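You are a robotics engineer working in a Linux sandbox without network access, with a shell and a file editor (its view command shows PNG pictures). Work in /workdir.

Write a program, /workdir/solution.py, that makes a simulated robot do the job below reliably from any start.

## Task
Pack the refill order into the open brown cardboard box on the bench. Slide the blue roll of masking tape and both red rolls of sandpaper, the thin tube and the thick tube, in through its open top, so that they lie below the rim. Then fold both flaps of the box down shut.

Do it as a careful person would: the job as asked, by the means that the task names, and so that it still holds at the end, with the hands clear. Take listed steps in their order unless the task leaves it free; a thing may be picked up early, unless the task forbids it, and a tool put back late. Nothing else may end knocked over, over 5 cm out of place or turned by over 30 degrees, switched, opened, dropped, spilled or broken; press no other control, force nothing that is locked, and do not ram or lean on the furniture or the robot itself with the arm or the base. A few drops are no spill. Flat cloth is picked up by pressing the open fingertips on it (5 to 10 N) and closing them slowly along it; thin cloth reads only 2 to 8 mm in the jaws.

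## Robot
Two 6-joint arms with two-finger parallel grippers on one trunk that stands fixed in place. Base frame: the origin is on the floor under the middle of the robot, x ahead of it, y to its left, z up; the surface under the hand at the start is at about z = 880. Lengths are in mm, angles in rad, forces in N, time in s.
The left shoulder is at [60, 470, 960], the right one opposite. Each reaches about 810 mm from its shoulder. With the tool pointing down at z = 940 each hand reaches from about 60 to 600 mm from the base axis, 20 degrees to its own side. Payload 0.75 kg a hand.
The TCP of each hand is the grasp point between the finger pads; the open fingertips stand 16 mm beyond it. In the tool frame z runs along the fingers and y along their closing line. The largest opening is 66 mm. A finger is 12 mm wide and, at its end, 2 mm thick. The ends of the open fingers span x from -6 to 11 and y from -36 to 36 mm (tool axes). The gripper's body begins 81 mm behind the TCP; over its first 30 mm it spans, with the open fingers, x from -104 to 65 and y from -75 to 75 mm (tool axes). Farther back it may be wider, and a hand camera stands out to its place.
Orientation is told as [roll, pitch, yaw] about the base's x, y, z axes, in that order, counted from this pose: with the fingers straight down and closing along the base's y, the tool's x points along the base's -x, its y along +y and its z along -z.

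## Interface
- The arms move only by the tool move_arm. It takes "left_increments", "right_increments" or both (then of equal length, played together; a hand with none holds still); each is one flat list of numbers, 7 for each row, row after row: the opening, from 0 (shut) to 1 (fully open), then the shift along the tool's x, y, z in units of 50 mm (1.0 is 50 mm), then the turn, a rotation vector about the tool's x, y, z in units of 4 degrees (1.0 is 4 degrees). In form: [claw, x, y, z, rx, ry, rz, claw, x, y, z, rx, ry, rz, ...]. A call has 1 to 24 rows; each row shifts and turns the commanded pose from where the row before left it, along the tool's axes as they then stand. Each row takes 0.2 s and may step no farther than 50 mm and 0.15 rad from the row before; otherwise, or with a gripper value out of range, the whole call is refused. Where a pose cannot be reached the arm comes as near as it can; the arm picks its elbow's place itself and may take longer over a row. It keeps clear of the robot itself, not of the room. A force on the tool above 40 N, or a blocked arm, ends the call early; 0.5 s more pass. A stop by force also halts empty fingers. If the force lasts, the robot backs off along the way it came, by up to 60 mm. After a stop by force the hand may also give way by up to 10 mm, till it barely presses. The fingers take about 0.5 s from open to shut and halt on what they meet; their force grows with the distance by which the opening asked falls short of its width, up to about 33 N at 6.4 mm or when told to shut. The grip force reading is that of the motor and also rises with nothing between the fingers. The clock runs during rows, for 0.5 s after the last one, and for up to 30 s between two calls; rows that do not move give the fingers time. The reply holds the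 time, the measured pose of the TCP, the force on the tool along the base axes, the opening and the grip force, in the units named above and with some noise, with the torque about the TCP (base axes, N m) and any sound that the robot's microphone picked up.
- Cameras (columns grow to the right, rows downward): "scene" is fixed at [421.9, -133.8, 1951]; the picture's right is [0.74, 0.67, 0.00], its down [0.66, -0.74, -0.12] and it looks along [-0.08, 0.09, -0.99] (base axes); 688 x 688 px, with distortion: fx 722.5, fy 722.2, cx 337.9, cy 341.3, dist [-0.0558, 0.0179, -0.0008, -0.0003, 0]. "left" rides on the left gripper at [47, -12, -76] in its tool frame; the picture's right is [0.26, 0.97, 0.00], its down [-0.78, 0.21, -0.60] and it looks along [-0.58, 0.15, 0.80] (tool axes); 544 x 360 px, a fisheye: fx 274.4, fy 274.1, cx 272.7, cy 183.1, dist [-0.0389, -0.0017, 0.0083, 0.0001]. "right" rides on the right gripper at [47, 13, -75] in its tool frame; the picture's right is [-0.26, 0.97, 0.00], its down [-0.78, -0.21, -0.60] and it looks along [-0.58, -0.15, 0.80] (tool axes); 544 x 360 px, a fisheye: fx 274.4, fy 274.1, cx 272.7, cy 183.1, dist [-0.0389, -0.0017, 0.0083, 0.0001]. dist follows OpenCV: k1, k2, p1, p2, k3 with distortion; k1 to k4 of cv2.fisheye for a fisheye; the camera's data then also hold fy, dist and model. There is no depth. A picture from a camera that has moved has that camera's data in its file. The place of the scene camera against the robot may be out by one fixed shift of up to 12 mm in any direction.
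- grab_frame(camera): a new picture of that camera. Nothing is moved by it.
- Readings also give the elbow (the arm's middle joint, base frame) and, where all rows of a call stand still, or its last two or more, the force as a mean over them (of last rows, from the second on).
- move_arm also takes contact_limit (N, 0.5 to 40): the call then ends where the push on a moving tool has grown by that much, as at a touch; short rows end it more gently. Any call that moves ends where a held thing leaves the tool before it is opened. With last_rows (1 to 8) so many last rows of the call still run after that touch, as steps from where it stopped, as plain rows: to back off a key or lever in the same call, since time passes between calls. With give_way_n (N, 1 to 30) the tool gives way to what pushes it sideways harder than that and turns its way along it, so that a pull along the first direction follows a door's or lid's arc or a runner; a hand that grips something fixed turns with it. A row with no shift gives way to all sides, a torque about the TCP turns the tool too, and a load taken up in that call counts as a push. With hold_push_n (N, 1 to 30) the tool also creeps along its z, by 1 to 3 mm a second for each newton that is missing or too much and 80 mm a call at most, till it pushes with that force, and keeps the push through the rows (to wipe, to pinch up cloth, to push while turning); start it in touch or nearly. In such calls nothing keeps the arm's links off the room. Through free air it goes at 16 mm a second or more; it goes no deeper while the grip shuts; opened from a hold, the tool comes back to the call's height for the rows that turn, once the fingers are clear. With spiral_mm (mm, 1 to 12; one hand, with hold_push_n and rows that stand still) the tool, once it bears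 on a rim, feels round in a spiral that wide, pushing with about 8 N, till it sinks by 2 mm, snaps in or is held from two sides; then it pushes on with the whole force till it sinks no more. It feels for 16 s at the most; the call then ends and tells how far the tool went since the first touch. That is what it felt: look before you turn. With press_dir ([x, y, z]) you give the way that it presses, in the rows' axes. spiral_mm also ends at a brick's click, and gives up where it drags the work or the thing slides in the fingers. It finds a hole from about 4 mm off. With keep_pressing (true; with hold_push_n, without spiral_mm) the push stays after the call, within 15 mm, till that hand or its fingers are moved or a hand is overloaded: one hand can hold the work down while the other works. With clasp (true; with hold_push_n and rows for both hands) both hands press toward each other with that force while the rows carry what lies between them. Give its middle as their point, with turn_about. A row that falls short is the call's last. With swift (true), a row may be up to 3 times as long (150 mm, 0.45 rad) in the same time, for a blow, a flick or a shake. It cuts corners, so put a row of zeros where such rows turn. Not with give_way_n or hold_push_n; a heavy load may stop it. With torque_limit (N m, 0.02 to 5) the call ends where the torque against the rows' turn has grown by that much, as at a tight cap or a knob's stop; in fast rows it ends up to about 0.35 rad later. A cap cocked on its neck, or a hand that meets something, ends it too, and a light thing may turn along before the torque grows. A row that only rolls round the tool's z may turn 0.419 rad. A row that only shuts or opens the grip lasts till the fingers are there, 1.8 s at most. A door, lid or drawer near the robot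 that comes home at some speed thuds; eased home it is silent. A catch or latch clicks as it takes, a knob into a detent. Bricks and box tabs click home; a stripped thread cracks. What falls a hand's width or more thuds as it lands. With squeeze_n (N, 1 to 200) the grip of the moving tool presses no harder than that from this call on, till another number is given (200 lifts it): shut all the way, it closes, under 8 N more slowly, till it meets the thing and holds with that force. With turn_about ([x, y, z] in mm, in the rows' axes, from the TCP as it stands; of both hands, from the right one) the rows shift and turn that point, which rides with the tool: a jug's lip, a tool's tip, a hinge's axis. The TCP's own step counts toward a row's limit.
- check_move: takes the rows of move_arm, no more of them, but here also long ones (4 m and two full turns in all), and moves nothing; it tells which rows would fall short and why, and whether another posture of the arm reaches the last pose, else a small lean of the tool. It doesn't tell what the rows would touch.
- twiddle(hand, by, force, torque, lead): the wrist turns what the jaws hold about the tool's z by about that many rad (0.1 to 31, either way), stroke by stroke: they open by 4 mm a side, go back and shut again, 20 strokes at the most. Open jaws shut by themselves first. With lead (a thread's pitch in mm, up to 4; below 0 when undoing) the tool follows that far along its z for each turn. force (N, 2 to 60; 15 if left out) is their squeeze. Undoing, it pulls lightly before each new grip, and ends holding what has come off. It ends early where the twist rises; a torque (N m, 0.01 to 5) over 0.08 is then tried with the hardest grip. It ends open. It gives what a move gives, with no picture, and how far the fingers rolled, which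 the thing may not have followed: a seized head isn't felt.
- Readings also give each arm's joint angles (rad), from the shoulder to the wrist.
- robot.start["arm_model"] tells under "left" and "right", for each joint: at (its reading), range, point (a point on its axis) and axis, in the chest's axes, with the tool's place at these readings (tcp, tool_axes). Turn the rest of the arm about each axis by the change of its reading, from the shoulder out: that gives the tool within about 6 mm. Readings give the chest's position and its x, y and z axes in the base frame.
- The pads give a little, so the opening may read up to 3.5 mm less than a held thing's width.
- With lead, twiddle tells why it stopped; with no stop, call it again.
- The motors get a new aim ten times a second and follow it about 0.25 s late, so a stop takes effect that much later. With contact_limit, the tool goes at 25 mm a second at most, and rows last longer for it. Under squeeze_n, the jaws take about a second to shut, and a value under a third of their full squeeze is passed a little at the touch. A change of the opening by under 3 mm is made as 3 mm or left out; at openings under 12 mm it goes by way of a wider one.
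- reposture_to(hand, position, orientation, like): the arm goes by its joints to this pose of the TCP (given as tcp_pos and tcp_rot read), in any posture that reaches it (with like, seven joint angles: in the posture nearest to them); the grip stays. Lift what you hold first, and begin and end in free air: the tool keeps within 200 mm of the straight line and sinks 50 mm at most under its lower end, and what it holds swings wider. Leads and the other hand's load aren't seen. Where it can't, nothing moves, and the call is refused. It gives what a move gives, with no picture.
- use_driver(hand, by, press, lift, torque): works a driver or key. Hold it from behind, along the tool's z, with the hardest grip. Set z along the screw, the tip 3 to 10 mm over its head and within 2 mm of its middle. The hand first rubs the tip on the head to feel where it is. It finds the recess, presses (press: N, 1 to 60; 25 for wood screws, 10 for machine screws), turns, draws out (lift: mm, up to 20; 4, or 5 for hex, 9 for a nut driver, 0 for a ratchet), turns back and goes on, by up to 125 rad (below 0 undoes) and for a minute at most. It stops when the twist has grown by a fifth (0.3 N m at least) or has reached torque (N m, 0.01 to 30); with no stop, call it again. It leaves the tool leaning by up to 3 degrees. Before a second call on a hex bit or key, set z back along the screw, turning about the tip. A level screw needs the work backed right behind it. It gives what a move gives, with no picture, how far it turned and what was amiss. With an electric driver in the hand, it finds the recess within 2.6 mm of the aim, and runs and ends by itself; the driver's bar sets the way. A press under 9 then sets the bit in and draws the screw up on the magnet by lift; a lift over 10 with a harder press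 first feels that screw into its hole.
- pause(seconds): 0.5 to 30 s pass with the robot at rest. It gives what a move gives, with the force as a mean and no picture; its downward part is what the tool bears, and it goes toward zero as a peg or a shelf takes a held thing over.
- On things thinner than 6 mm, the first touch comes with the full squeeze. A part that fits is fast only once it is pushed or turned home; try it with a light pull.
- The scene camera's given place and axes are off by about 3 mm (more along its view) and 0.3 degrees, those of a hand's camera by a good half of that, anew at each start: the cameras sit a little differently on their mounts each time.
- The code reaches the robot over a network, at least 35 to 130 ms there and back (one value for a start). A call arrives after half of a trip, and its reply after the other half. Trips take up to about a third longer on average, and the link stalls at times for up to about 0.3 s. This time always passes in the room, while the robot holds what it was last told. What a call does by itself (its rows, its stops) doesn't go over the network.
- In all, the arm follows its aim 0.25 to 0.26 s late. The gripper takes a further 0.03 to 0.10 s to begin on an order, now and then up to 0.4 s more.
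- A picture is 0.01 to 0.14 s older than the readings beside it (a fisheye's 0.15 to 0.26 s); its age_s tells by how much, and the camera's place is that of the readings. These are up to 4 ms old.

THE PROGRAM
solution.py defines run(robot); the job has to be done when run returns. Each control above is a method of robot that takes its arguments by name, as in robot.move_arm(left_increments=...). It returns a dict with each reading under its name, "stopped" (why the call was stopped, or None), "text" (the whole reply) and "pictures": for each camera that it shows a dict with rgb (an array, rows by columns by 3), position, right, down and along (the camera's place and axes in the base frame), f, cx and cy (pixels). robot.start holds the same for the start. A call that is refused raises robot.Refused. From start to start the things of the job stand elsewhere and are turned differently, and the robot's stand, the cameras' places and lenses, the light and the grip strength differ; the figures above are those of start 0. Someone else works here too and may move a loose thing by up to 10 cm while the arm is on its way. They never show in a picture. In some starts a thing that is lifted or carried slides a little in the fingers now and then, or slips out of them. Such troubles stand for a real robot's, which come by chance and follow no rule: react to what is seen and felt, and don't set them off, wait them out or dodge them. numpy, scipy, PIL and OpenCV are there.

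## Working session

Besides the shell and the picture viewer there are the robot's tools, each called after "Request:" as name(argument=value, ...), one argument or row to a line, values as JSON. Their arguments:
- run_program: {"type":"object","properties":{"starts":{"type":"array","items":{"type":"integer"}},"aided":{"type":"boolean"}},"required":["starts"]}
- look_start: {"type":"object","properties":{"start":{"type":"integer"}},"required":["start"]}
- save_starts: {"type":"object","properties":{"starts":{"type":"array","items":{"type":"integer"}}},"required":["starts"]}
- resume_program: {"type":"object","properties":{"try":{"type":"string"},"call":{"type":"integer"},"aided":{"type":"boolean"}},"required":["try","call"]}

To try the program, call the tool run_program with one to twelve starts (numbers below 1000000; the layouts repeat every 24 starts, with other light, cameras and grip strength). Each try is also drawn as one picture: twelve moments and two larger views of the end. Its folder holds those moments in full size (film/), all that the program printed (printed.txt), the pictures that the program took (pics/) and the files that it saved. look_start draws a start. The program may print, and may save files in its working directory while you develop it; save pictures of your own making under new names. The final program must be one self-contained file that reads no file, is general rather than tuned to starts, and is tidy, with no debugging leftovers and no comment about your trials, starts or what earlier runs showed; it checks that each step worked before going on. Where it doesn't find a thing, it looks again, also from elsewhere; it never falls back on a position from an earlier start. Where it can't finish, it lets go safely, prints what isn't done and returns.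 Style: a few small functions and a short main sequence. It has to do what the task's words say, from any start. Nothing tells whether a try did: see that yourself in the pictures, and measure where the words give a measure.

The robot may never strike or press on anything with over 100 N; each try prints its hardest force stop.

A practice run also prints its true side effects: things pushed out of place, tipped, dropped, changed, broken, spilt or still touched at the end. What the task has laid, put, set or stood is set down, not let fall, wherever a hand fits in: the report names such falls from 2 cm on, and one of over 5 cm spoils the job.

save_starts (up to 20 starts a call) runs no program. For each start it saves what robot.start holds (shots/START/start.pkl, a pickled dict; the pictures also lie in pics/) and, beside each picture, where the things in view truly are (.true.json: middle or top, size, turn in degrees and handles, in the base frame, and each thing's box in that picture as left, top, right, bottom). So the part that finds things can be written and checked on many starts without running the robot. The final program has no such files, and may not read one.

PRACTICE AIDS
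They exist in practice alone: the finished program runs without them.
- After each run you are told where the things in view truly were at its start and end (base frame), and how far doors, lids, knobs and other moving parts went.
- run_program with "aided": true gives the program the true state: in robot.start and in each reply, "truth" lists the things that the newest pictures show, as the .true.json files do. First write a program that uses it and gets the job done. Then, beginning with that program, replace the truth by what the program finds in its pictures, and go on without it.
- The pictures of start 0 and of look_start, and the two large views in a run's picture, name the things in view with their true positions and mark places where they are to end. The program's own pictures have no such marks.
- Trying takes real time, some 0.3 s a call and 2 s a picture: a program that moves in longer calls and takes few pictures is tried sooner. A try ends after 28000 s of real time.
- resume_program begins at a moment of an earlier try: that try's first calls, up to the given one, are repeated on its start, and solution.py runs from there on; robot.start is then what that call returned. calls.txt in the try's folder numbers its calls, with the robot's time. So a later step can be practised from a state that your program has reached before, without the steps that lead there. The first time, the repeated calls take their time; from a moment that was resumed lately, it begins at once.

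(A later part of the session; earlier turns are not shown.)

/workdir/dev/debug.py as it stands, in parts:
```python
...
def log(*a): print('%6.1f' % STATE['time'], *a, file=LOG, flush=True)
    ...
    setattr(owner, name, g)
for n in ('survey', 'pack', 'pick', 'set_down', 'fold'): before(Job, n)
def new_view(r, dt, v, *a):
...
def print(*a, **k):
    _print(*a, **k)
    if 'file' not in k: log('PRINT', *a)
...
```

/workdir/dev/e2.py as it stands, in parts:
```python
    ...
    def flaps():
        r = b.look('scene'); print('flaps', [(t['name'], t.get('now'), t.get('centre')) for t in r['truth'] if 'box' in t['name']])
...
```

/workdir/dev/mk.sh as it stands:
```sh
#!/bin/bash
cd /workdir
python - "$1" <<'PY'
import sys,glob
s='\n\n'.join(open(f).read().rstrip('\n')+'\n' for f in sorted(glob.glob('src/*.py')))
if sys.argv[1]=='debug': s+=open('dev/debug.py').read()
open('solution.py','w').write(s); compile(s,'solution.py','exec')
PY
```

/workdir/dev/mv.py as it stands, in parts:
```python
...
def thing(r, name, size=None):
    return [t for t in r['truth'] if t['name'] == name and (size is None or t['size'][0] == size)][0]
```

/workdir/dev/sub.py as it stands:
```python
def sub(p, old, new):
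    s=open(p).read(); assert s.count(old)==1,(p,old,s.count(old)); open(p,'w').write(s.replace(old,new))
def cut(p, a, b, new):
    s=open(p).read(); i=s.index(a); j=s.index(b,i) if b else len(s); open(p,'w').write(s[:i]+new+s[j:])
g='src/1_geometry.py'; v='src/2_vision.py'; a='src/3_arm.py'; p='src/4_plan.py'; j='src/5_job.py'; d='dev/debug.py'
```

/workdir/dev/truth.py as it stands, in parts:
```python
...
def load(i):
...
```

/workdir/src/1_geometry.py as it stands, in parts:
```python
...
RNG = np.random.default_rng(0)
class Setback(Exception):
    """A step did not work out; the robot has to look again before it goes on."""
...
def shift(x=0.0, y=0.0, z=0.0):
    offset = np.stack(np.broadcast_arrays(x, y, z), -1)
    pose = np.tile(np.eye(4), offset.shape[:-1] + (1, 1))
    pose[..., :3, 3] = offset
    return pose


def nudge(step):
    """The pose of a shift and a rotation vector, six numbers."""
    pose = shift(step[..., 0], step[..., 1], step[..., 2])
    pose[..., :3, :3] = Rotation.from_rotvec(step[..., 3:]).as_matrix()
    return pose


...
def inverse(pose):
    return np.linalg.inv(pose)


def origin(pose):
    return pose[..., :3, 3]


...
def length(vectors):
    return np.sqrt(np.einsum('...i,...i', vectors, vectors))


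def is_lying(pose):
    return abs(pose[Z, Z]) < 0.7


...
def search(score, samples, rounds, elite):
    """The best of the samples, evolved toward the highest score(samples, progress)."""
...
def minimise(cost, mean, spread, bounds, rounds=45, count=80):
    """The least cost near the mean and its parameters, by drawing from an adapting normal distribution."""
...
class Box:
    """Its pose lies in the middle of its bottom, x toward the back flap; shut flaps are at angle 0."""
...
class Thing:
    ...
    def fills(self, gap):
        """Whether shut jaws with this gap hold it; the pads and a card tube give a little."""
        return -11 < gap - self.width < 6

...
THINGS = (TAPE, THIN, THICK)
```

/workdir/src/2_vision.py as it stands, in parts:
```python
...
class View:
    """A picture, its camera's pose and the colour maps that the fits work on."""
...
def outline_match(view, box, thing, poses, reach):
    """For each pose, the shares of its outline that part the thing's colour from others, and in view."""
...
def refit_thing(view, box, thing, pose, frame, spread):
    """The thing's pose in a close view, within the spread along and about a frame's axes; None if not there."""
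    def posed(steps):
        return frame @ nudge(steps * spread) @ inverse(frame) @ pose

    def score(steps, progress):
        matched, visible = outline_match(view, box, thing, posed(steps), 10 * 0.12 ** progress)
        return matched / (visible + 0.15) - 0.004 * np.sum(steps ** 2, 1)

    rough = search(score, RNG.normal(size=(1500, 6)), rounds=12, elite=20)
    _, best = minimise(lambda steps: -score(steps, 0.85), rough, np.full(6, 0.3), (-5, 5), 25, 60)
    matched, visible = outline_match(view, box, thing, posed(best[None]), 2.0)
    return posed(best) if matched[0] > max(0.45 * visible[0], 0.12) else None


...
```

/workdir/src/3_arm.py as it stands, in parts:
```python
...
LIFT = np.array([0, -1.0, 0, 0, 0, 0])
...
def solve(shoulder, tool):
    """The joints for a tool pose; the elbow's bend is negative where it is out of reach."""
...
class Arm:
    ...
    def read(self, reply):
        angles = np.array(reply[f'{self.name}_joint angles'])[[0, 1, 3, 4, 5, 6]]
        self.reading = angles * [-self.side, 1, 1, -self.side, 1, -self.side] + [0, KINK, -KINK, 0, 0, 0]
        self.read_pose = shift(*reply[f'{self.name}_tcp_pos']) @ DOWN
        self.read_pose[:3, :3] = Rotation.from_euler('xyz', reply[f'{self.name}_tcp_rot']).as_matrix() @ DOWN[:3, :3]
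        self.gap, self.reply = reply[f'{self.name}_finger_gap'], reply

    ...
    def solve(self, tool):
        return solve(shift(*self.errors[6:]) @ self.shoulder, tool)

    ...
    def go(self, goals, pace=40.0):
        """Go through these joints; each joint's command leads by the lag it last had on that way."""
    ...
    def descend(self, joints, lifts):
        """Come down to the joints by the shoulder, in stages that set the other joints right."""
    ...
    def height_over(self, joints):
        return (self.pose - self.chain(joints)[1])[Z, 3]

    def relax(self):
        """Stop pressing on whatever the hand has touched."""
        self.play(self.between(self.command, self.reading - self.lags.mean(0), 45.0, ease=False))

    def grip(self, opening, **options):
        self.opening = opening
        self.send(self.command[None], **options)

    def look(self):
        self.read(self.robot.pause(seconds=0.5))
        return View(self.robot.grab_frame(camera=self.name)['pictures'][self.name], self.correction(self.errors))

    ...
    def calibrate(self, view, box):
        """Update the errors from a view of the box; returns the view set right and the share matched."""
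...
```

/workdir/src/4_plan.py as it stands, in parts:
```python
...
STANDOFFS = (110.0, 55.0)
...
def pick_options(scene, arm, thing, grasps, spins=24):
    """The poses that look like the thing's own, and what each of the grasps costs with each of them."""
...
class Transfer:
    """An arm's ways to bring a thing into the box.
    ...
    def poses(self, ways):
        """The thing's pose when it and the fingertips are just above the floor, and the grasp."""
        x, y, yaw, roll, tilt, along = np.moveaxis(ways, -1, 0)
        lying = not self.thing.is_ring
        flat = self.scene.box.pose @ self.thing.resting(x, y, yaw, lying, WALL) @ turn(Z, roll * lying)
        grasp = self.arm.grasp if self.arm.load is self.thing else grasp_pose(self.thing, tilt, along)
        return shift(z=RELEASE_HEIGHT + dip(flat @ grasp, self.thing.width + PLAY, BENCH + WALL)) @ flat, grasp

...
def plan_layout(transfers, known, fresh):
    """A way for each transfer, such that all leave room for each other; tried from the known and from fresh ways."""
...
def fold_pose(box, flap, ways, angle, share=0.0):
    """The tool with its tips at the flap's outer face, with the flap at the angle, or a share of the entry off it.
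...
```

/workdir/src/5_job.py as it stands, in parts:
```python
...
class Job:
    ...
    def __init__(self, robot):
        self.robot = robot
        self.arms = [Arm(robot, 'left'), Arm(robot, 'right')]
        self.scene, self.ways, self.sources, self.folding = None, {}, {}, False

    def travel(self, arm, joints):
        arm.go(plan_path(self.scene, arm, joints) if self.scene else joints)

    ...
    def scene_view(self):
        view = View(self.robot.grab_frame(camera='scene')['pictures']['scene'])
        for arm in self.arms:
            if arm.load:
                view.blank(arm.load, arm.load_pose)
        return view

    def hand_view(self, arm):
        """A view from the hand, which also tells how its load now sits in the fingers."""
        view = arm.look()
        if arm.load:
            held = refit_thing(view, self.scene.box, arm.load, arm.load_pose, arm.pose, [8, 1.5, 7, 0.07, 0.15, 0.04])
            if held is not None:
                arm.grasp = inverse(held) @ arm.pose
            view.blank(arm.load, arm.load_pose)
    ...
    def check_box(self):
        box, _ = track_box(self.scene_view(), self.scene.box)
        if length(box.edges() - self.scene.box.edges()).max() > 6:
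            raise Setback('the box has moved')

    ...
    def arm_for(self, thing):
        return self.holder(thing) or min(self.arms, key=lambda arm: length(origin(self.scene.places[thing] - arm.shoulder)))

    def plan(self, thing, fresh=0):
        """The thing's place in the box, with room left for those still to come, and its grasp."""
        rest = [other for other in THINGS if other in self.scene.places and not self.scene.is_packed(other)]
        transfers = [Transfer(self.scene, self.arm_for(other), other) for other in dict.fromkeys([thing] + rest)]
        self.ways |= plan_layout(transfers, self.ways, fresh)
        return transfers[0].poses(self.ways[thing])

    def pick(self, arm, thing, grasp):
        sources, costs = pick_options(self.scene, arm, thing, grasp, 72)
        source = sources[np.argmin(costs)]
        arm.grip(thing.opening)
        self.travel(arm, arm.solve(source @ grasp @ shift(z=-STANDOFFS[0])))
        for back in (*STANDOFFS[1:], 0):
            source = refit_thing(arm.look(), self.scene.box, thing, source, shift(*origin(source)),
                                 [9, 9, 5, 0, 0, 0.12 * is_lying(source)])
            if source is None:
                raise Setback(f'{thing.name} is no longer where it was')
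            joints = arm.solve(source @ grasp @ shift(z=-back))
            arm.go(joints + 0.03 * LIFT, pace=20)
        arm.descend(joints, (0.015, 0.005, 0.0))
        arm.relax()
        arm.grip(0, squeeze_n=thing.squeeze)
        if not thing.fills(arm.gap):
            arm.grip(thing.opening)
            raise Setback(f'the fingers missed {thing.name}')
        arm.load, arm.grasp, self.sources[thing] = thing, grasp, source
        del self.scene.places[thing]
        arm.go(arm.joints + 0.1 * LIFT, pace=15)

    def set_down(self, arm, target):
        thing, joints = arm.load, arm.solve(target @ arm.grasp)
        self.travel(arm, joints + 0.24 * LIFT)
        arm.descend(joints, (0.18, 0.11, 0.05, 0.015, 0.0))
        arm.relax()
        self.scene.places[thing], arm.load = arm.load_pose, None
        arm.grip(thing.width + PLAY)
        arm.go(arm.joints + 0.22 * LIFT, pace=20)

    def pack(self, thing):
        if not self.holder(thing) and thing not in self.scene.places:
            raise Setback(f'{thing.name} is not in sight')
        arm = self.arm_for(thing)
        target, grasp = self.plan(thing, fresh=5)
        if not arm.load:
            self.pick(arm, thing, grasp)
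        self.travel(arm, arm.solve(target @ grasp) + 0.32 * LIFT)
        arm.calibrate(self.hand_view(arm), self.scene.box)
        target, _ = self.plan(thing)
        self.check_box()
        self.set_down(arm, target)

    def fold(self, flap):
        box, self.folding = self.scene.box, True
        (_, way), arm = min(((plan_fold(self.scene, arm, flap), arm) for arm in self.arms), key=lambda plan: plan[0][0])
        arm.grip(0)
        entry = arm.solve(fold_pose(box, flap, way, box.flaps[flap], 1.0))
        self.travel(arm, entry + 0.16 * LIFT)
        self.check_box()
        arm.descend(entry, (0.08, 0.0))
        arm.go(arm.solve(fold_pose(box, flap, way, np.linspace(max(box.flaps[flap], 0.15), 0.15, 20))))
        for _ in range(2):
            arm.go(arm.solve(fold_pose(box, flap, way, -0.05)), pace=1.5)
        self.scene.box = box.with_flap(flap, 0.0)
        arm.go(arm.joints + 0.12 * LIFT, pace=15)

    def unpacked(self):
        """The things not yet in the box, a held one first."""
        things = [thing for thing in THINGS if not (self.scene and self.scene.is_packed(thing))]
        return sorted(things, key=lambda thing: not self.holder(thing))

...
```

```bash
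cd /workdir; python - <<'E'
import glob,re
for f in sorted(glob.glob('runs/01[234]_start*/log.txt')):
    L=open(f).read().split('\n'); out=[]
    for i,l in enumerate(L):
        if '== fold' in l:
            k=next(n for n in range(i,len(L)) if '== survey' in L[n])
            gos=[x for x in L[i:k] if '  go ' in x]
            def e(x):
                m=re.search(r'go (\w) \[(.*?)\] err \[(.*?)\].*F \[(.*?)\].*el (\S+)',x)
                return m[1],float(m[2].split()[2]),float(m[3].split()[2]),round(sum(float(v)**2 for v in m[4].split(','))**.5),m[5]
            a,b,c=e(gos[-4]),e(gos[-3]),e(gos[-2])
            out.append(f'{a[0]} dz {a[2]:5.1f} {b[2]:5.1f} {c[2]:5.1f} F {a[3]:2} {c[3]:2} el {c[4]} thud {int(any("thud" in x for x in L[i:k]))}')
    print(f[5:-8].ljust(12),*out,sep=' | ')
E
```

```text
012_start10  | r dz   5.0   4.0   3.9 F 28 20 el 0.55 thud 1 | r dz  -0.4   3.8   3.7 F 28 24 el 0.44 thud 0
012_start11  | l dz  -2.8   7.1   6.8 F 29 29 el 0.44 thud 0 | l dz   0.4   6.8   6.7 F 28 11 el 0.43 thud 1
012_start2   | l dz  -2.2  10.2  10.1 F 26 27 el 0.79 thud 1 | l dz   3.8   7.4   7.3 F 31 14 el 0.48 thud 0
012_start7   | l dz   1.0   8.7   8.6 F 25 15 el 0.81 thud 1 | l dz   8.7   7.3   7.2 F 30 13 el 0.54 thud 1
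012_start8   | l dz  -2.6   5.3   5.2 F 23 18 el 0.77 thud 1 | l dz   0.3   1.4   1.4 F 28  8 el 0.47 thud 1
012_start9   | l dz  -2.5   7.4   7.2 F 31 12 el 0.44 thud 1 | l dz   3.6   6.4   6.0 F 29 29 el 0.42 thud 0
013_start10  | r dz  -2.0   2.9   2.9 F 28 14 el 0.53 thud 0 | r dz  -1.4   3.4   3.2 F 28 23 el 0.48 thud 0
013_start12  | r dz  -3.5   8.8   8.6 F 30 26 el 0.56 thud 0 | r dz  -1.5   9.1   9.0 F 32 14 el 0.43 thud 0
013_start13  | r dz  -2.7   4.8   4.8 F 28 27 el 0.50 thud 0 | r dz   0.3   5.8   5.5 F 28 28 el 0.44 thud 0
013_start14  | l dz  -6.4   6.5   6.6 F 20 23 el 1.09 thud 1 | l dz   1.7   3.8   3.5 F 29 35 el 0.56 thud 0
013_start15  | l dz  -1.2   5.8   5.7 F 30 26 el 0.41 thud 0 | l dz   4.2   4.6   4.5 F 30 32 el 0.41 thud 1
013_start16  | l dz  -3.4   5.1   5.1 F 24 16 el 0.83 thud 1 | l dz   6.2   3.6   2.8 F 31 23 el 0.44 thud 0
013_start17  | l dz  -3.1   5.0   4.9 F 26 22 el 0.76 thud 0 | l dz  -1.0   3.7   3.7 F 30  9 el 0.43 thud 1
014_start1   | l dz  -3.6   3.6   3.5 F 19 20 el 1.04 thud 1 | l dz  -4.1   1.9   1.9 F 23  9 el 0.80 thud 0
014_start18  | l dz  -3.8   6.2   6.1 F 23 25 el 0.70 thud 0 | l dz   1.3   3.3   3.1 F 27 31 el 0.45 thud 0
014_start19  | l dz  -4.4   5.4   5.3 F 28 24 el 0.44 thud 1 | l dz  -0.6   3.0   2.6 F 27 29 el 0.41 thud 0
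014_start20  | l dz  -3.7   5.1   4.7 F 30 29 el 0.43 thud 0 | l dz  -3.8   9.8   9.2 F  4 21 el 1.16 thud 1
014_start21  | l dz   1.2   3.2   3.1 F 21  7 el 0.80 thud 0 | l dz  -0.6   1.6   1.9 F 26  7 el 0.44 thud 1
014_start22  | l dz  -2.6   1.5   1.5 F 23 18 el 1.01 thud 1 | l dz   2.1   0.7   0.7 F 29 28 el 0.62 thud 0
014_start23  | l dz  -2.2   3.2   3.1 F 22 27 el 0.83 thud 1 | l dz   1.2   2.4   2.4 F 29  4 el 0.47 thud 1
```

```bash
cd /workdir; grep -h -B1 -A1 thud runs/01[34]_start*/log.txt | cut -c1-150 | grep -v "^--" | sed 's/dq.*//' | head -48
```

```text
 446.6   go l [268. 202. 950.] err [-0.4 -0.3 -0.7] 
 453.1   text move_arm heard: thud
 453.1   go l [ 430.  195. 1003.] err [-4.   3.  -6.4] 
 552.6   go l [ 557.  113. 1012.] err [-0.   1.   4.2] 
 558.0   text move_arm heard: thud
 558.9   go l [ 558.  110. 1000.] err [0.8 0.  4.6] 
 443.7   go l [ 434.  139. 1006.] err [-0.8 -0.5 -3.4] 
 447.2   text move_arm heard: thud
 447.2   go l [ 437.  139. 1001.] err [ 0.1 -0.4  5.1] 
 539.6   go l [ 498.  158. 1008.] err [ 0.   1.9 -1. ] 
 544.9   text move_arm heard: thud
 546.5   go l [ 498.  154. 1000.] err [0.7 0.6 3.7] 
 434.0   go l [ 427.  179. 1006.] err [-1.1 -1.1 -3.6] 
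 437.4   text move_arm heard: thud
 437.4   go l [ 430.  179. 1000.] err [-0.5 -0.1  3.6] 
 539.7   go l [ 440.   77. 1005.] err [-1.   1.3 -4.4] 
 543.5   text move_arm heard: thud
 543.5   go l [ 443.   75. 1001.] err [ 0.2 -0.1  5.4] 
 598.3   go l [ 676.  120. 1046.] err [ -2.1  -1.3 -11.1] 
 605.4   text move_arm heard: thud
 605.4   go l [552. 118. 999.] err [ 0.3 -1.6 -3.8] 
 555.1   go l [ 503.  157. 1009.] err [-0.3  1.6 -0.6] 
 560.7   text move_arm heard: thud
 562.5   go l [503. 154. 998.] err [0.4 0.6 1.6] 
 441.1   go l [ 451.  182. 1007.] err [ 1.4  2.6 -2.6] 
 444.4   text move_arm heard: thud
 444.4   go l [453. 181. 998.] err [1.  0.9 1.5] 
 446.3   go l [ 441.  131. 1007.] err [-2.7  0.2 -2.2] 
 450.1   text move_arm heard: thud
 450.1   go l [445. 131. 999.] err [-0.9 -0.4  3.2] 
 533.2   go l [ 515.  166. 1011.] err [ 2.3 -0.6  1.2] 
 538.7   text move_arm heard: thud
 540.8   go l [513. 164. 999.] err [1.1 0.1 2.4] 
```

```bash
cd /workdir; python - <<'E'
exec(open('dev/sub.py').read())
sub(j,"""        arm.go(arm.solve(fold_pose(box, flap, way, np.linspace(max(box.flaps[flap], 0.15), 0.15, 20))))
        for _ in range(2):
            arm.go(arm.solve(fold_pose(box, flap, way, -0.05)), pace=1.5)
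""","""        arm.go(arm.solve(fold_pose(box, flap, way, np.linspace(max(box.flaps[flap], 0.2), 0.2, 20))))
        for angle in (0.0, -0.05, -0.09, -0.13):
            joints = arm.solve(fold_pose(box, flap, way, angle))
            arm.go(joints, pace=1.5)
            if angle and arm.height_over(joints) > 4:
                break
""")
E
cat > dev/t21.py <<'E'
import sys,pickle,glob,time
src=''.join(open(f).read()+'\n' for f in sorted(glob.glob('/workdir/src/*.py')))
exec(src)
np.set_printoptions(suppress=True,precision=0,linewidth=200)
def refit2(view, box, thing, pose, frame, spread):
    def posed(steps):
        return frame @ nudge(steps * spread) @ inverse(frame) @ pose
    def score(steps, progress):
        matched, visible = outline_match(view, box, thing, posed(steps), 14 * 0.09 ** progress)
        return matched / (visible + 0.15) - 0.03 * np.log1p(np.sum(steps ** 2, 1) / 7)
    rough = search(score, RNG.standard_t(3,size=(4000, 6)), rounds=14, elite=30)
    _, best = minimise(lambda steps: -score(steps, 0.85), rough, np.full(6, 0.3), (-6, 6), 25, 60)
    matched, visible = outline_match(view, box, thing, posed(best[None]), 2.0)
    return posed(best) if matched[0] > max(0.45 * visible[0], 0.12) else None
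def diff(th,a,b,frame):
    if a is None or b is None: return (99,99)
    return length(origin(a)-origin(b)), np.degrees(np.arccos(min(1,abs(a[:3,2]@b[:3,2]))))
R=np.random.default_rng(1); res={0:[],1:[],2:[]}
for run in sys.argv[1:]:
    for d in pickle.load(open(run+'/dump.pkl','rb')):
        if d[0]!='refit' or d[8][0]==9: continue
        _,pic,vp,bp,fl,ti,pose,frame,spread=d
        v=View(pic); v.pose=vp; box=Box(bp,fl); th=THINGS[ti]; spread=np.array([8,1.5,7,.07,.15,.04])
        ref=refit_thing(v,box,th,pose,frame,spread)
        if ref is None: print('none',run); continue
        row=[*diff(th,ref,refit2(v,box,th,pose,frame,spread),frame)]
        step=R.choice([-1,1],6)*np.array([28*(ti>0),0,6,0,.35,0])
        off=frame@nudge(step)@inverse(frame)@ref
        for f in (refit_thing,refit2): row+=diff(th,ref,f(v,box,th,off,frame,spread),frame)
        res[ti].append(row)
for k in res: print(THINGS[k].name); print(np.array(res[k]).T)
E
OMP_NUM_THREADS=1 python dev/t21.py runs/01[34]_start*
```

```text
the roll of masking tape
[[0. 0. 0. 0. 0. 0. 0. 0. 0. 0. 0. 0. 0. 0.]
 [0. 0. 0. 0. 0. 0. 0. 0. 0. 0. 0. 0. 0. 0.]
 [0. 0. 0. 0. 0. 0. 0. 0. 0. 0. 0. 0. 0. 0.]
 [1. 0. 0. 0. 0. 0. 0. 0. 0. 1. 1. 0. 0. 0.]
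 [0. 0. 0. 0. 0. 0. 0. 0. 0. 0. 0. 0. 0. 0.]
 [0. 0. 0. 0. 0. 0. 0. 0. 0. 0. 0. 0. 0. 0.]]
the thin sandpaper tube
[[ 5.  0.  0.  0.  0.  0.  1.  0.  0.  0.  0.  0.  4.  1.]
 [ 3.  1.  0.  0.  0.  0.  0.  0.  0.  0.  0.  0.  0.  0.]
 [ 5. 12.  3.  9.  9.  0.  9.  9. 10.  0.  0.  3.  6.  4.]
 [ 3.  3.  1.  0.  2.  0.  2.  1.  2.  0.  0.  0.  1.  1.]
 [ 5.  1.  1.  0.  9.  0.  0.  0.  0.  0.  0.  3.  1.  1.]
 [ 3.  1.  0.  0.  2.  0.  0.  0.  0.  0.  0.  0.  0.  0.]]
the thick sandpaper tube
[[ 0.  4.  0.  0.  0.  0.  0.  0.  0.  0.  0.  0.  0.  0.]
 [ 0.  1.  0.  0.  0.  0.  0.  0.  0.  0.  0.  0.  0.  0.]
 [ 0.  4.  0.  0. 99. 99. 11. 18. 99.  0.  0.  0.  0.  2.]
 [ 0.  1.  0.  0. 99. 99. 15.  1. 99.  0.  0.  0.  0.  0.]
 [ 0.  4.  0.  0.  0.  0.  0.  0.  0.  0.  0.  0.  0.  0.]
 [ 0.  1.  0.  0.  1.  0.  0.  0.  0.  0.  0.  0.  0.  0.]]
```

```bash
cd /workdir; cat > dev/t22.py <<'E'
exec(open('/workdir/dev/t21.py').read().split('R=np.random')[0])
res={0:[],1:[],2:[]}
for run in sys.argv[1:]:
    for d in pickle.load(open(run+'/dump.pkl','rb')):
        if d[0]!='refit' or d[8][0]!=9: continue
        _,pic,vp,bp,fl,ti,pose,frame,spread=d
        v=View(pic); v.pose=vp; box=Box(bp,fl); th=THINGS[ti]; spread=np.array(spread); spread[2]=5
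        ref=refit_thing(v,box,th,pose,frame,spread); new=refit2(v,box,th,pose,frame,spread)
        dd=diff(th,ref,new,frame)
        if dd[0]>3 or length(origin(new)-origin(pose))>18: print(run,th.name,origin(pose),*[None if x is None else (origin(x),x[:3,2]*100) for x in (ref,new)])
        res[ti].append(dd[0])
for k in res: print(THINGS[k].name, np.array(res[k]))
E
OMP_NUM_THREADS=1 python dev/t22.py runs/013_start* > dev/o1.txt & OMP_NUM_THREADS=1 python dev/t22.py runs/014_start* runs/012_start[27]; wait; cat dev/o1.txt
```

```text
runs/014_start19 the thin sandpaper tube [ 446. -259.  890.] None (array([ 430., -312.,  891.]), array([21., 98.,  0.]))
runs/014_start19 the thin sandpaper tube [ 430. -318.  893.] (array([ 430., -320.,  887.]), array([-20., -98.,  -0.])) (array([ 431., -317.,  890.]), array([-20., -98.,  -0.]))
runs/012_start7 the thin sandpaper tube [ 427. -203.  893.] (array([ 430., -198.,  891.]), array([ -1., 100.,   0.])) (array([ 430., -195.,  888.]), array([ -1., 100.,   0.]))
runs/012_start7 the thin sandpaper tube [ 429. -197.  893.] None None
the roll of masking tape [0. 0. 0. 0. 0. 0. 0. 0. 0. 0. 0. 0. 0. 0. 0. 0. 0. 0.]
the thin sandpaper tube [ 0.  1.  0.  0.  0. 99.  5.  0.  1.  0.  1.  0.  0.  0.  1.  0.  0.  0.  4. 99.  2.  0.]
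the thick sandpaper tube [0. 0. 1. 0. 0. 0. 0. 0. 0. 0. 0. 0. 2. 0. 0. 0. 0. 0. 0. 0.]
runs/013_start12 the thin sandpaper tube [ 433. -311.  888.] (array([ 473., -274.,  890.]), array([  -9., -100.,   -0.])) (array([ 473., -274.,  890.]), array([  -8., -100.,   -0.]))
runs/013_start13 the thin sandpaper tube [ 433. -296.  893.] (array([ 440., -299.,  891.]), array([  0., 100.,   0.])) (array([ 440., -296.,  889.]), array([  0., 100.,   0.]))
runs/013_start14 the thin sandpaper tube [ 438. -148.  893.] (array([ 450., -165.,  891.]), array([-39.,  92.,   0.])) (array([ 464., -198.,  890.]), array([-40.,  92.,   0.]))
the roll of masking tape [0. 0. 0. 0. 0. 0. 0. 0. 0. 0. 0. 1. 0. 0.]
the thin sandpaper tube [ 0.  0.  0.  0.  4.  0.  0. 36.  0.  1.  0.  0.  0.  0.]
the thick sandpaper tube [0. 0. 0. 0. 1. 0. 0. 0. 1. 1. 0. 0. 0. 0.]
```

```bash
cd /workdir; python - <<'E'
exec(open('dev/sub.py').read())
sub(v,"""posed(steps), 10 * 0.12 ** progress)
        return matched / (visible + 0.15) - 0.004 * np.sum(steps ** 2, 1)

    rough = search(score, RNG.normal(size=(1500, 6)), rounds=12, elite=20)
    _, best = minimise(lambda steps: -score(steps, 0.85), rough, np.full(6, 0.3), (-5, 5), 25, 60)""",
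"""posed(steps), 14 * 0.09 ** progress)
        return matched / (visible + 0.15) - 0.03 * np.log1p(np.sum(steps ** 2, 1) / 7)

    rough = search(score, RNG.standard_t(3, (4000, 6)), rounds=14, elite=30)
    _, best = minimise(lambda steps: -score(steps, 0.85), rough, np.full(6, 0.3), (-6, 6), 25, 60)""")
sub(v,"within the spread along and about a frame's axes","within some spreads along and about a frame's axes")
sub(j,"""        self.scene, self.ways, self.sources, self.folding = None, {}, {}, False
""","""        self.scene, self.target, self.ways, self.sources, self.folding = None, None, {}, {}, False
""")
cut(j,"    def plan(self","    def set_down(",'''    def plan(self, thing, fresh=0):
        """Choose the thing's place in the box, with room left for those still to come; returns its grasp."""
        rest = [other for other in self.unpacked() if other in self.scene.places]
        transfers = [Transfer(self.scene, self.arm_for(other), other) for other in dict.fromkeys([thing] + rest)]
        self.ways |= plan_layout(transfers, self.ways, fresh)
        self.target, grasp = transfers[0].poses(self.ways[thing])
        return grasp

    def line_up(self, arm, thing):
        """Plan the grasp and come up to it, looking on the way; false if the thing turns out to be elsewhere."""
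        arm.grasp = self.plan(thing, fresh=5)
        sources, costs = pick_options(self.scene, arm, thing, arm.grasp, 72)
        source = sources[np.argmin(costs)]
        arm.grip(thing.opening)
        self.travel(arm, arm.solve(source @ arm.grasp @ shift(z=-STANDOFFS[0])))
        for back in (*STANDOFFS[1:], 0):
            spread = [9, 9, 5, 0, 0, 0.12 * is_lying(source)]
            seen = refit_thing(arm.look(), self.scene.box, thing, source, shift(*origin(source)), spread)
            if seen is None:
                raise Setback(f'{thing.name} is no longer where it was')
            self.scene.places[thing], source, surprise = seen, seen, length(origin(seen - source))
            if surprise > 20:
                return False
            arm.go(arm.solve(source @ arm.grasp @ shift(z=-back)) + 0.03 * LIFT, pace=20)
        return True

    def pick(self, arm, thing):
        if not any(self.line_up(arm, thing) for _ in range(3)):
            raise Setback(f'{thing.name} does not stay in its place')
        arm.descend(arm.solve(self.scene.places[thing] @ arm.grasp), (0.015, 0.005, 0.0))
        arm.relax()
        arm.grip(0, squeeze_n=thing.squeeze)
        if not thing.fills(arm.gap):
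            arm.grip(thing.opening)
            raise Setback(f'the fingers missed {thing.name}')
        arm.load, self.sources[thing] = thing, self.scene.places.pop(thing)
        arm.go(arm.joints + 0.1 * LIFT, pace=15)

''')
cut(j,"        target, grasp = self.plan(thing, fresh=5)","    def fold(",'''        if arm.load:
            self.plan(thing, fresh=5)
        else:
            self.pick(arm, thing)
        self.travel(arm, arm.solve(self.target @ arm.grasp) + 0.32 * LIFT)
        arm.calibrate(self.hand_view(arm), self.scene.box)
        self.plan(thing)
        self.check_box()
        self.set_down(arm, self.target)

''')
sub(d,"('survey', 'pack', 'pick', 'set_down', 'fold')","('survey', 'pack', 'line_up', 'set_down', 'fold')")
E
dev/mk.sh debug; cat dev/t14.py | head -40
```

```text
import sys,time,pickle,glob
exec(''.join(open(f'src/{f}.py').read() for f in ('1_geometry','2_vision','3_arm','4_plan'))); exec(open('dev/truth.py').read())
np.set_printoptions(suppress=True,linewidth=200)
class Fake:
    def reposture_to(s,**k): return s.start
def setup(i):
    s,t=load(i); f=Fake(); f.start=s
    arms=[Arm(f,n) for n in ('left','right')]
    v=View(s['pictures']['scene'])
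    balls=np.vstack([b for a in arms for b in a.balls(a.joints,66)])
    places={TAPE:TAPE.resting(*t['masking tape']['centre'][:2],0.,False),THIN:THIN.resting(*t['thin']['centre'][:2],np.pi/2,True),THICK:THICK.resting(*t['thick']['centre'][:2],0.,False)}
    return Scene(Box(shift(*t['box']),tuple(np.radians([115,88]))),Clutter(v,balls),places),arms
if __name__=='__main__':
  for i in map(int,sys.argv[1:]):
    sc,arms=setup(i); known={}
    print(i,origin(sc.box.pose)[:2])
    for k,th in enumerate(THINGS):
        t0=time.time()
        tr=[Transfer(sc,arms[int(t is not TAPE)],t) for t in THINGS[k:]]
        known=plan_layout(tr,known,5); a=tr[0].arm
        target,g=tr[0].poses(known[th])
        S,C=pick_options(sc,a,th,g,72); src=S[np.argmin(C)]
        q0,q1=a.solve(src@g),a.solve(target@g)
        c0=np.min([sc.clearances(a,a.solve(src@g@shift(z=-b)),th.opening) for b in (0,30,55,110)],0)
        c1=np.min([replace(sc,places={}).clearances(a,q1+LIFT*l,th.width+PLAY,th,g) for l in np.linspace(0,.2,12)],0)
        c2=replace(sc,box=Box(shift(z=-500),(0.,0.))).without(th).clearances(a,q1,th.width+PLAY,th,g).min()
        w=known[th]
        print('  ',th.name[4:9],'%.2f'%layout_cost(tr,[known[t.thing][None] for t in tr])[0],'pick',c0.round(),'place',c1.round(),'%.0f'%c2,'at',w[:2].round(),np.degrees(w[2:5]).round(),w[5].round(),'q0',q0.round(1),'%.1fs'%(time.time()-t0),flush=True)
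        sc.places[th]=shift(z=-4)@target
    for f in (FRONT,BACK):
        for a in arms:
            t0=time.time(); c,w=plan_fold(sc,a,f); print('   fold',f,a.name[0],'%.2f'%c,w[0].round(),np.degrees(w[1:]).round(),'%.1fs'%(time.time()-t0))
        sc.box=sc.box.with_flap(f,0.)
```

Request:
run_program(
  starts=[26,36,38,43,46,31,24,25],
  aided=true,
)

```text
start 26: the program ran to its end; ended at 727 s after 285 calls; force stops 7, the hardest at 40 N; side effects: none; picture: runs/015_start26/film.png
truly, at the start (base frame, mm): sanding sleeve middle [440.0, -197.0, 893.0], turned 0.0 degrees; packing box inside top [470.0, 70.0, 884.0], turned -90.0 degrees; sanding sleeve middle [488.0, -264.0, 937.0], turned 96.0 degrees; masking tape middle [445.0, 286.0, 892.0], turned 68.0 degrees; packing box front flap middle [348.0, 70.0, 1028.0], turned to 115.0 degrees (shut 0.0, open 200.0); packing box back flap middle [569.0, 70.0, 1032.0], turned to 88.0 degrees (shut 0.0, open 200.0); shop scale tare button middle [481.0, -580.0, 944.0], slid to -0.0 (shut 0.0, open 2.0); packing box middle [470.0, 70.0, 930.0], turned -90.0 degrees; shop scale middle [625.0, -520.0, 1090.0], turned -90.0 degrees
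truly, at the end (base frame, mm): sanding sleeve middle [530.0, 10.0, 897.0], turned -179.0 degrees; sanding sleeve middle [454.0, 30.0, 904.0], turned 8.0 degrees; masking tape middle [505.0, 130.0, 896.0], turned 170.0 degrees; packing box front flap middle [419.0, 70.0, 982.0], turned to -0.0 degrees (shut 0.0, open 200.0); packing box back flap middle [521.0, 70.0, 982.0], turned to -0.0 degrees (shut 0.0, open 200.0); shop scale tare button middle [481.0, -580.0, 944.0], slid to -0.0 (shut 0.0, open 2.0); shop scale middle [625.0, -520.0, 1090.0], turned -90.0 degrees
truly, parts that move: packing box front flap turns from 0 (shut) to 200 (open) degrees: 115 at the start, 0 to 119 on the way, -0 at the end; packing box back flap turns from 0 (shut) to 200 (open) degrees: 88 at the start, -0 to 88 on the way, -0 at the end; shop scale tare button slides from 0 (shut) to 2 (open) mm: -0 at the start, -0 to -0 on the way, -0 at the end; polisher mop turns from 0 (shut) to 360 (open) degrees: -0 at the start, -0 to -0 on the way, -0 at the end; foam drawer slides from 0 (shut) to 357 (open) mm: 0 at the start, 0 to 0 on the way, 0 at the end; ultrasonic bath start button slides from 0 (shut) to 4 (open) mm: -0 at the start, -0 to -0 on the way, -0 at the end; paper drawer slides from 0 (shut) to 357 (open) mm: 0 at the start, 0 to 0 on the way, 0 at the end
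Setback: the thin sandpaper tube slipped out of the fingers.
Done: all three things are in the box and both flaps are shut.

start 36: the program ran to its end; ended at 848 s after 324 calls; force stops 0; side effects: none; picture: runs/015_start36/film.png
truly, at the start (base frame, mm): sanding sleeve middle [440.0, -297.0, 893.0], turned 0.0 degrees; packing box inside top [470.0, -30.0, 884.0], turned -90.0 degrees; sanding sleeve middle [621.0, -156.0, 937.0], turned -171.0 degrees; masking tape middle [385.0, 197.0, 892.0], turned -105.0 degrees; packing box front flap middle [348.0, -30.0, 1028.0], turned to 115.0 degrees (shut 0.0, open 200.0); packing box back flap middle [569.0, -30.0, 1032.0], turned to 88.0 degrees (shut 0.0, open 200.0); grimy cabinet lock middle [359.0, 490.0, 890.0], turned -88.0 degrees; grimy cabinet lock middle [429.0, 490.0, 890.0], turned -90.0 degrees; ultrasonic bath start button middle [477.0, 460.0, 916.0], slid to -0.0 (shut 0.0, open 4.0); packing box middle [470.0, -30.0, 930.0], turned -90.0 degrees; tarnished brass finger plate middle [355.0, 690.0, 886.0], turned -94.0 degrees; polisher mop middle [595.0, 681.0, 1050.0], turned to -0.0 degrees (shut 0.0, open 360.0)
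truly, at the end (base frame, mm): sanding sleeve middle [533.0, -69.0, 897.0], turned -157.0 degrees; packing box inside top [472.0, -29.0, 884.0], turned -89.0 degrees; sanding sleeve middle [621.0, -156.0, 937.0], turned -171.0 degrees; masking tape middle [505.0, 43.0, 896.0], turned -13.0 degrees; packing box front flap middle [350.0, -30.0, 1028.0], turned to 115.1 degrees (shut 0.0, open 200.0); packing box back flap middle [582.0, -28.0, 1032.0], turned to 101.0 degrees (shut 0.0, open 200.0); grimy cabinet lock middle [359.0, 490.0, 890.0], turned -88.0 degrees; grimy cabinet lock middle [429.0, 490.0, 890.0], turned -90.0 degrees; ultrasonic bath start button middle [477.0, 460.0, 916.0], slid to -0.0 (shut 0.0, open 4.0); shop scale tare button middle [481.0, -680.0, 944.0], slid to -0.0 (shut 0.0, open 2.0); shop scale middle [625.0, -620.0, 1090.0], turned -90.0 degrees; paper drawer middle [487.0, -433.0, 745.0], slid to 0.0 (shut 0.0, open 357.0)
truly, parts that move: packing box front flap turns from 0 (shut) to 200 (open) degrees: 115 at the start, 115 to 115.1 on the way, 115.1 at the end; packing box back flap turns from 0 (shut) to 200 (open) degrees: 88 at the start, 88 to 101 on the way, 101 at the end; ultrasonic bath start button slides from 0 (shut) to 4 (open) mm: -0 at the start, -0 to -0 on the way, -0 at the end; polisher mop turns from 0 (shut) to 360 (open) degrees: -0 at the start, -0 to -0 on the way, -0 at the end; shop scale tare button slides from 0 (shut) to 2 (open) mm: -0 at the start, -0 to -0 on the way, -0 at the end; foam drawer slides from 0 (shut) to 357 (open) mm: 0 at the start, 0 to 0 on the way, 0 at the end; paper drawer slides from 0 (shut) to 357 (open) mm: 0 at the start, 0 to 0 on the way, 0 at the end
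Setback: the thick sandpaper tube does not stay in its place.
Setback: the thick sandpaper tube is no longer where it was.
Setback: the thick sandpaper tube does not stay in its place.
Setback: the thick sandpaper tube is no longer where it was.
Setback: the thick sandpaper tube is no longer where it was.
Setback: the thick sandpaper tube does not stay in its place.
Not done: the thick sandpaper tube is not in the box; the front flap is not shut; the back flap is not shut.

start 38: the program ran to its end; ended at 621 s after 243 calls; force stops 4, the hardest at 40 N; side effects: none; picture: runs/015_start38/film.png
truly, at the start (base frame, mm): sanding sleeve middle [440.0, -147.0, 893.0], turned 0.0 degrees; packing box inside top [470.0, 120.0, 884.0], turned -90.0 degrees; sanding sleeve middle [659.0, -61.0, 937.0], turned 108.0 degrees; masking tape middle [411.0, 357.0, 892.0], turned -98.0 degrees; packing box front flap middle [348.0, 120.0, 1028.0], turned to 115.0 degrees (shut 0.0, open 200.0); packing box back flap middle [569.0, 120.0, 1032.0], turned to 88.0 degrees (shut 0.0, open 200.0); shop scale tare button middle [481.0, -530.0, 944.0], slid to -0.0 (shut 0.0, open 2.0); packing box middle [470.0, 120.0, 930.0], turned -90.0 degrees; shop scale middle [625.0, -470.0, 1090.0], turned -90.0 degrees
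truly, at the end (base frame, mm): sanding sleeve middle [460.0, 121.0, 897.0], turned -48.0 degrees; sanding sleeve middle [519.0, 77.0, 904.0], turned -10.0 degrees; masking tape middle [431.0, 188.0, 896.0], turned 104.0 degrees; packing box front flap middle [418.0, 121.0, 982.0], turned to -0.0 degrees (shut 0.0, open 200.0); packing box back flap middle [520.0, 121.0, 982.0], turned to -0.0 degrees (shut 0.0, open 200.0); shop scale tare button middle [481.0, -530.0, 944.0], slid to -0.0 (shut 0.0, open 2.0); grimy cabinet lock middle [359.0, 640.0, 890.0], turned -88.0 degrees; ultrasonic bath start button middle [477.0, 610.0, 916.0], slid to -0.0 (shut 0.0, open 4.0); grimy cabinet lock middle [429.0, 640.0, 890.0], turned -90.0 degrees; shop scale middle [625.0, -470.0, 1090.0], turned -90.0 degrees
truly, parts that move: packing box front flap turns from 0 (shut) to 200 (open) degrees: 115 at the start, -0 to 115.1 on the way, -0 at the end; packing box back flap turns from 0 (shut) to 200 (open) degrees: 88 at the start, -0 to 88 on the way, -0 at the end; shop scale tare button slides from 0 (shut) to 2 (open) mm: -0 at the start, -0 to -0 on the way, -0 at the end; ultrasonic bath start button slides from 0 (shut) to 4 (open) mm: -0 at the start, -0 to -0 on the way, -0 at the end; foam drawer slides from 0 (shut) to 357 (open) mm: 0 at the start, 0 to 0 on the way, 0 at the end; paper drawer slides from 0 (shut) to 357 (open) mm: 0 at the start, 0 to 0 on the way, 0 at the end
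Done: all three things are in the box and both flaps are shut.

start 43: the program ran to its end; ended at 695 s after 269 calls; force stops 0; side effects: none; picture: runs/015_start43/film.png
truly, at the start (base frame, mm): sanding sleeve middle [440.0, -247.0, 893.0], turned 0.0 degrees; packing box inside top [470.0, 20.0, 884.0], turned -90.0 degrees; sanding sleeve middle [689.0, -240.0, 937.0], turned -46.0 degrees; masking tape middle [407.0, 308.0, 892.0], turned -113.0 degrees; packing box front flap middle [348.0, 20.0, 1028.0], turned to 115.0 degrees (shut 0.0, open 200.0); packing box back flap middle [569.0, 20.0, 1032.0], turned to 88.0 degrees (shut 0.0, open 200.0); packing box middle [470.0, 20.0, 930.0], turned -90.0 degrees
truly, at the end (base frame, mm): sanding sleeve middle [500.0, -37.0, 897.0], turned -37.0 degrees; masking tape middle [502.0, 76.0, 896.0], turned -101.0 degrees; packing box front flap middle [420.0, 20.0, 982.0], turned to -0.0 degrees (shut 0.0, open 200.0); packing box back flap middle [522.0, 20.0, 982.0], turned to -0.0 degrees (shut 0.0, open 200.0); grimy cabinet lock middle [359.0, 540.0, 890.0], turned -88.0 degrees; ultrasonic bath start button middle [477.0, 510.0, 916.0], slid to -0.0 (shut 0.0, open 4.0); grimy cabinet lock middle [429.0, 540.0, 890.0], turned -90.0 degrees; shop scale tare button middle [481.0, -630.0, 944.0], slid to -0.0 (shut 0.0, open 2.0); shop scale middle [625.0, -570.0, 1090.0], turned -90.0 degrees
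truly, parts that move: packing box front flap turns from 0 (shut) to 200 (open) degrees: 115 at the start, -0 to 115 on the way, -0 at the end; packing box back flap turns from 0 (shut) to 200 (open) degrees: 88 at the start, -0 to 88 on the way, -0 at the end; ultrasonic bath start button slides from 0 (shut) to 4 (open) mm: -0 at the start, -0 to -0 on the way, -0 at the end; shop scale tare button slides from 0 (shut) to 2 (open) mm: -0 at the start, -0 to -0 on the way, -0 at the end; foam drawer slides from 0 (shut) to 357 (open) mm: 0 at the start, 0 to 0 on the way, 0 at the end; polisher mop turns from 0 (shut) to 360 (open) degrees: -0 at the start, -0 to -0 on the way, -0 at the end
Setback: the thick sandpaper tube is no longer where it was.
Done: all three things are in the box and both flaps are shut.

start 46: the program ran to its end; ended at 568 s after 229 calls; force stops 0; side effects: none; picture: runs/015_start46/film.png
truly, at the start (base frame, mm): sanding sleeve middle [440.0, -147.0, 893.0], turned 0.0 degrees; packing box inside top [470.0, 120.0, 884.0], turned -90.0 degrees; sanding sleeve middle [604.0, -209.0, 937.0], turned 111.0 degrees; masking tape middle [476.0, 344.0, 892.0], turned 54.0 degrees; packing box front flap middle [348.0, 120.0, 1028.0], turned to 115.0 degrees (shut 0.0, open 200.0); packing box back flap middle [569.0, 120.0, 1032.0], turned to 88.0 degrees (shut 0.0, open 200.0); shop scale tare button middle [481.0, -530.0, 944.0], slid to -0.0 (shut 0.0, open 2.0); packing box middle [470.0, 120.0, 930.0], turned -90.0 degrees; shop scale middle [625.0, -470.0, 1090.0], turned -90.0 degrees
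truly, at the end (base frame, mm): sanding sleeve middle [469.0, 76.0, 897.0], turned -27.0 degrees; sanding sleeve middle [545.0, 80.0, 904.0], turned -3.0 degrees; masking tape middle [438.0, 175.0, 896.0], turned -140.0 degrees; packing box front flap middle [421.0, 119.0, 982.0], turned to -0.0 degrees (shut 0.0, open 200.0); packing box back flap middle [523.0, 118.0, 982.0], turned to -0.0 degrees (shut 0.0, open 200.0); shop scale tare button middle [481.0, -530.0, 944.0], slid to -0.0 (shut 0.0, open 2.0); shop scale middle [625.0, -470.0, 1090.0], turned -90.0 degrees
truly, parts that move: packing box front flap turns from 0 (shut) to 200 (open) degrees: 115 at the start, -0 to 115.1 on the way, -0 at the end; packing box back flap turns from 0 (shut) to 200 (open) degrees: 88 at the start, -0 to 88 on the way, -0 at the end; shop scale tare button slides from 0 (shut) to 2 (open) mm: -0 at the start, -0 to -0 on the way, -0 at the end; foam drawer slides from 0 (shut) to 357 (open) mm: 0 at the start, 0 to 0 on the way, 0 at the end; paper drawer slides from 0 (shut) to 357 (open) mm: 0 at the start, 0 to 0 on the way, 0 at the end; ultrasonic bath start button slides from 0 (shut) to 4 (open) mm: -0 at the start, -0 to -0 on the way, -0 at the end
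Done: all three things are in the box and both flaps are shut.

start 31: the program ran to its end; ended at 588 s after 229 calls; force stops 0; side effects: none; picture: runs/015_start31/film.png
truly, at the start (base frame, mm): sanding sleeve middle [440.0, -197.0, 893.0], turned 0.0 degrees; packing box inside top [470.0, 70.0, 884.0], turned -90.0 degrees; sanding sleeve middle [507.0, -109.0, 937.0], turned -56.0 degrees; masking tape middle [429.0, 375.0, 892.0], turned -138.0 degrees; packing box front flap middle [348.0, 70.0, 1028.0], turned to 115.0 degrees (shut 0.0, open 200.0); packing box back flap middle [569.0, 70.0, 1032.0], turned to 88.0 degrees (shut 0.0, open 200.0); shop scale tare button middle [481.0, -580.0, 944.0], slid to -0.0 (shut 0.0, open 2.0); packing box middle [470.0, 70.0, 930.0], turned -90.0 degrees; shop scale middle [625.0, -520.0, 1090.0], turned -90.0 degrees
truly, at the end (base frame, mm): sanding sleeve middle [504.0, 17.0, 897.0], turned -30.0 degrees; sanding sleeve middle [436.0, 73.0, 904.0], turned -153.0 degrees; masking tape middle [500.0, 132.0, 896.0], turned -162.0 degrees; packing box front flap middle [419.0, 70.0, 982.0], turned to -0.0 degrees (shut 0.0, open 200.0); packing box back flap middle [521.0, 70.0, 982.0], turned to -0.0 degrees (shut 0.0, open 200.0); grimy cabinet lock middle [359.0, 590.0, 890.0], turned -88.0 degrees; shop scale tare button middle [481.0, -580.0, 944.0], slid to -0.0 (shut 0.0, open 2.0); ultrasonic bath start button middle [477.0, 560.0, 916.0], slid to -0.0 (shut 0.0, open 4.0); grimy cabinet lock middle [429.0, 590.0, 890.0], turned -90.0 degrees; shop scale middle [625.0, -520.0, 1090.0], turned -90.0 degrees
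truly, parts that move: packing box front flap turns from 0 (shut) to 200 (open) degrees: 115 at the start, -0 to 115 on the way, -0 at the end; packing box back flap turns from 0 (shut) to 200 (open) degrees: 88 at the start, -0 to 88 on the way, -0 at the end; shop scale tare button slides from 0 (shut) to 2 (open) mm: -0 at the start, -0 to -0 on the way, -0 at the end; ultrasonic bath start button slides from 0 (shut) to 4 (open) mm: -0 at the start, -0 to -0 on the way, -0 at the end; polisher mop turns from 0 (shut) to 360 (open) degrees: -0 at the start, -0 to -0 on the way, -0 at the end; foam drawer slides from 0 (shut) to 357 (open) mm: 0 at the start, 0 to 0 on the way, 0 at the end
Done: all three things are in the box and both flaps are shut.

start 24: the program ran to its end; ended at 788 s after 305 calls; force stops 0; side effects: none; picture: runs/015_start24/film.png
truly, at the start (base frame, mm): sanding sleeve middle [440.0, -247.0, 893.0], turned 0.0 degrees; packing box inside top [470.0, 20.0, 884.0], turned -90.0 degrees; sanding sleeve middle [546.0, -224.0, 937.0], turned -3.0 degrees; masking tape middle [424.0, 251.0, 892.0], turned -93.0 degrees; packing box front flap middle [348.0, 20.0, 1028.0], turned to 115.0 degrees (shut 0.0, open 200.0); packing box back flap middle [569.0, 20.0, 1032.0], turned to 88.0 degrees (shut 0.0, open 200.0); packing box middle [470.0, 20.0, 930.0], turned -90.0 degrees
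truly, at the end (base frame, mm): sanding sleeve middle [495.0, -43.0, 897.0], turned -36.0 degrees; sanding sleeve middle [434.0, 25.0, 904.0], turned -164.0 degrees; masking tape middle [502.0, 78.0, 896.0], turned -24.0 degrees; packing box front flap middle [420.0, 20.0, 982.0], turned to -0.0 degrees (shut 0.0, open 200.0); packing box back flap middle [522.0, 20.0, 982.0], turned to -0.0 degrees (shut 0.0, open 200.0); grimy cabinet lock middle [359.0, 540.0, 890.0], turned -88.0 degrees; grimy cabinet lock middle [429.0, 540.0, 890.0], turned -90.0 degrees; ultrasonic bath start button middle [477.0, 510.0, 916.0], slid to -0.0 (shut 0.0, open 4.0); tarnished brass finger plate middle [355.0, 740.0, 886.0], turned -94.0 degrees; shop scale middle [625.0, -570.0, 1090.0], turned -90.0 degrees
truly, parts that move: packing box front flap turns from 0 (shut) to 200 (open) degrees: 115 at the start, -0 to 115 on the way, -0 at the end; packing box back flap turns from 0 (shut) to 200 (open) degrees: 88 at the start, -0 to 88 on the way, -0 at the end; ultrasonic bath start button slides from 0 (shut) to 4 (open) mm: -0 at the start, -0 to -0 on the way, -0 at the end; polisher mop turns from 0 (shut) to 360 (open) degrees: -0 at the start, -0 to -0 on the way, -0 at the end; foam drawer slides from 0 (shut) to 357 (open) mm: 0 at the start, 0 to 0 on the way, 0 at the end; shop scale tare button slides from 0 (shut) to 2 (open) mm: -0 at the start, -0 to -0 on the way, -0 at the end
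Setback: the roll of masking tape is no longer where it was.
Setback: the thin sandpaper tube slipped out of the fingers.
Done: all three things are in the box and both flaps are shut.

start 25: the program ran to its end; ended at 624 s after 242 calls; force stops 0; side effects: none; picture: runs/015_start25/film.png
truly, at the start (base frame, mm): sanding sleeve middle [440.0, -147.0, 893.0], turned 0.0 degrees; packing box inside top [470.0, 120.0, 884.0], turned -90.0 degrees; sanding sleeve middle [571.0, -58.0, 937.0], turned -135.0 degrees; masking tape middle [444.0, 385.0, 892.0], turned 79.0 degrees; packing box front flap middle [348.0, 120.0, 1028.0], turned to 115.0 degrees (shut 0.0, open 200.0); packing box back flap middle [569.0, 120.0, 1032.0], turned to 88.0 degrees (shut 0.0, open 200.0); shop scale tare button middle [481.0, -530.0, 944.0], slid to -0.0 (shut 0.0, open 2.0); packing box middle [470.0, 120.0, 930.0], turned -90.0 degrees; shop scale middle [625.0, -470.0, 1090.0], turned -90.0 degrees
truly, at the end (base frame, mm): sanding sleeve middle [465.0, 127.0, 897.0], turned -60.0 degrees; sanding sleeve middle [518.0, 70.0, 904.0], turned -27.0 degrees; masking tape middle [437.0, 189.0, 896.0], turned 161.0 degrees; packing box front flap middle [418.0, 121.0, 982.0], turned to -0.0 degrees (shut 0.0, open 200.0); packing box back flap middle [520.0, 121.0, 982.0], turned to -0.0 degrees (shut 0.0, open 200.0); shop scale tare button middle [481.0, -530.0, 944.0], slid to -0.0 (shut 0.0, open 2.0); shop scale middle [625.0, -470.0, 1090.0], turned -90.0 degrees
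truly, parts that move: packing box front flap turns from 0 (shut) to 200 (open) degrees: 115 at the start, -0 to 115 on the way, -0 at the end; packing box back flap turns from 0 (shut) to 200 (open) degrees: 88 at the start, -0 to 88 on the way, -0 at the end; shop scale tare button slides from 0 (shut) to 2 (open) mm: -0 at the start, -0 to -0 on the way, -0 at the end; foam drawer slides from 0 (shut) to 357 (open) mm: 0 at the start, 0 to 0 on the way, 0 at the end; paper drawer slides from 0 (shut) to 357 (open) mm: 0 at the start, 0 to 0 on the way, 0 at the end; ultrasonic bath start button slides from 0 (shut) to 4 (open) mm: -0 at the start, -0 to -0 on the way, -0 at the end
Done: all three things are in the box and both flaps are shut.
```

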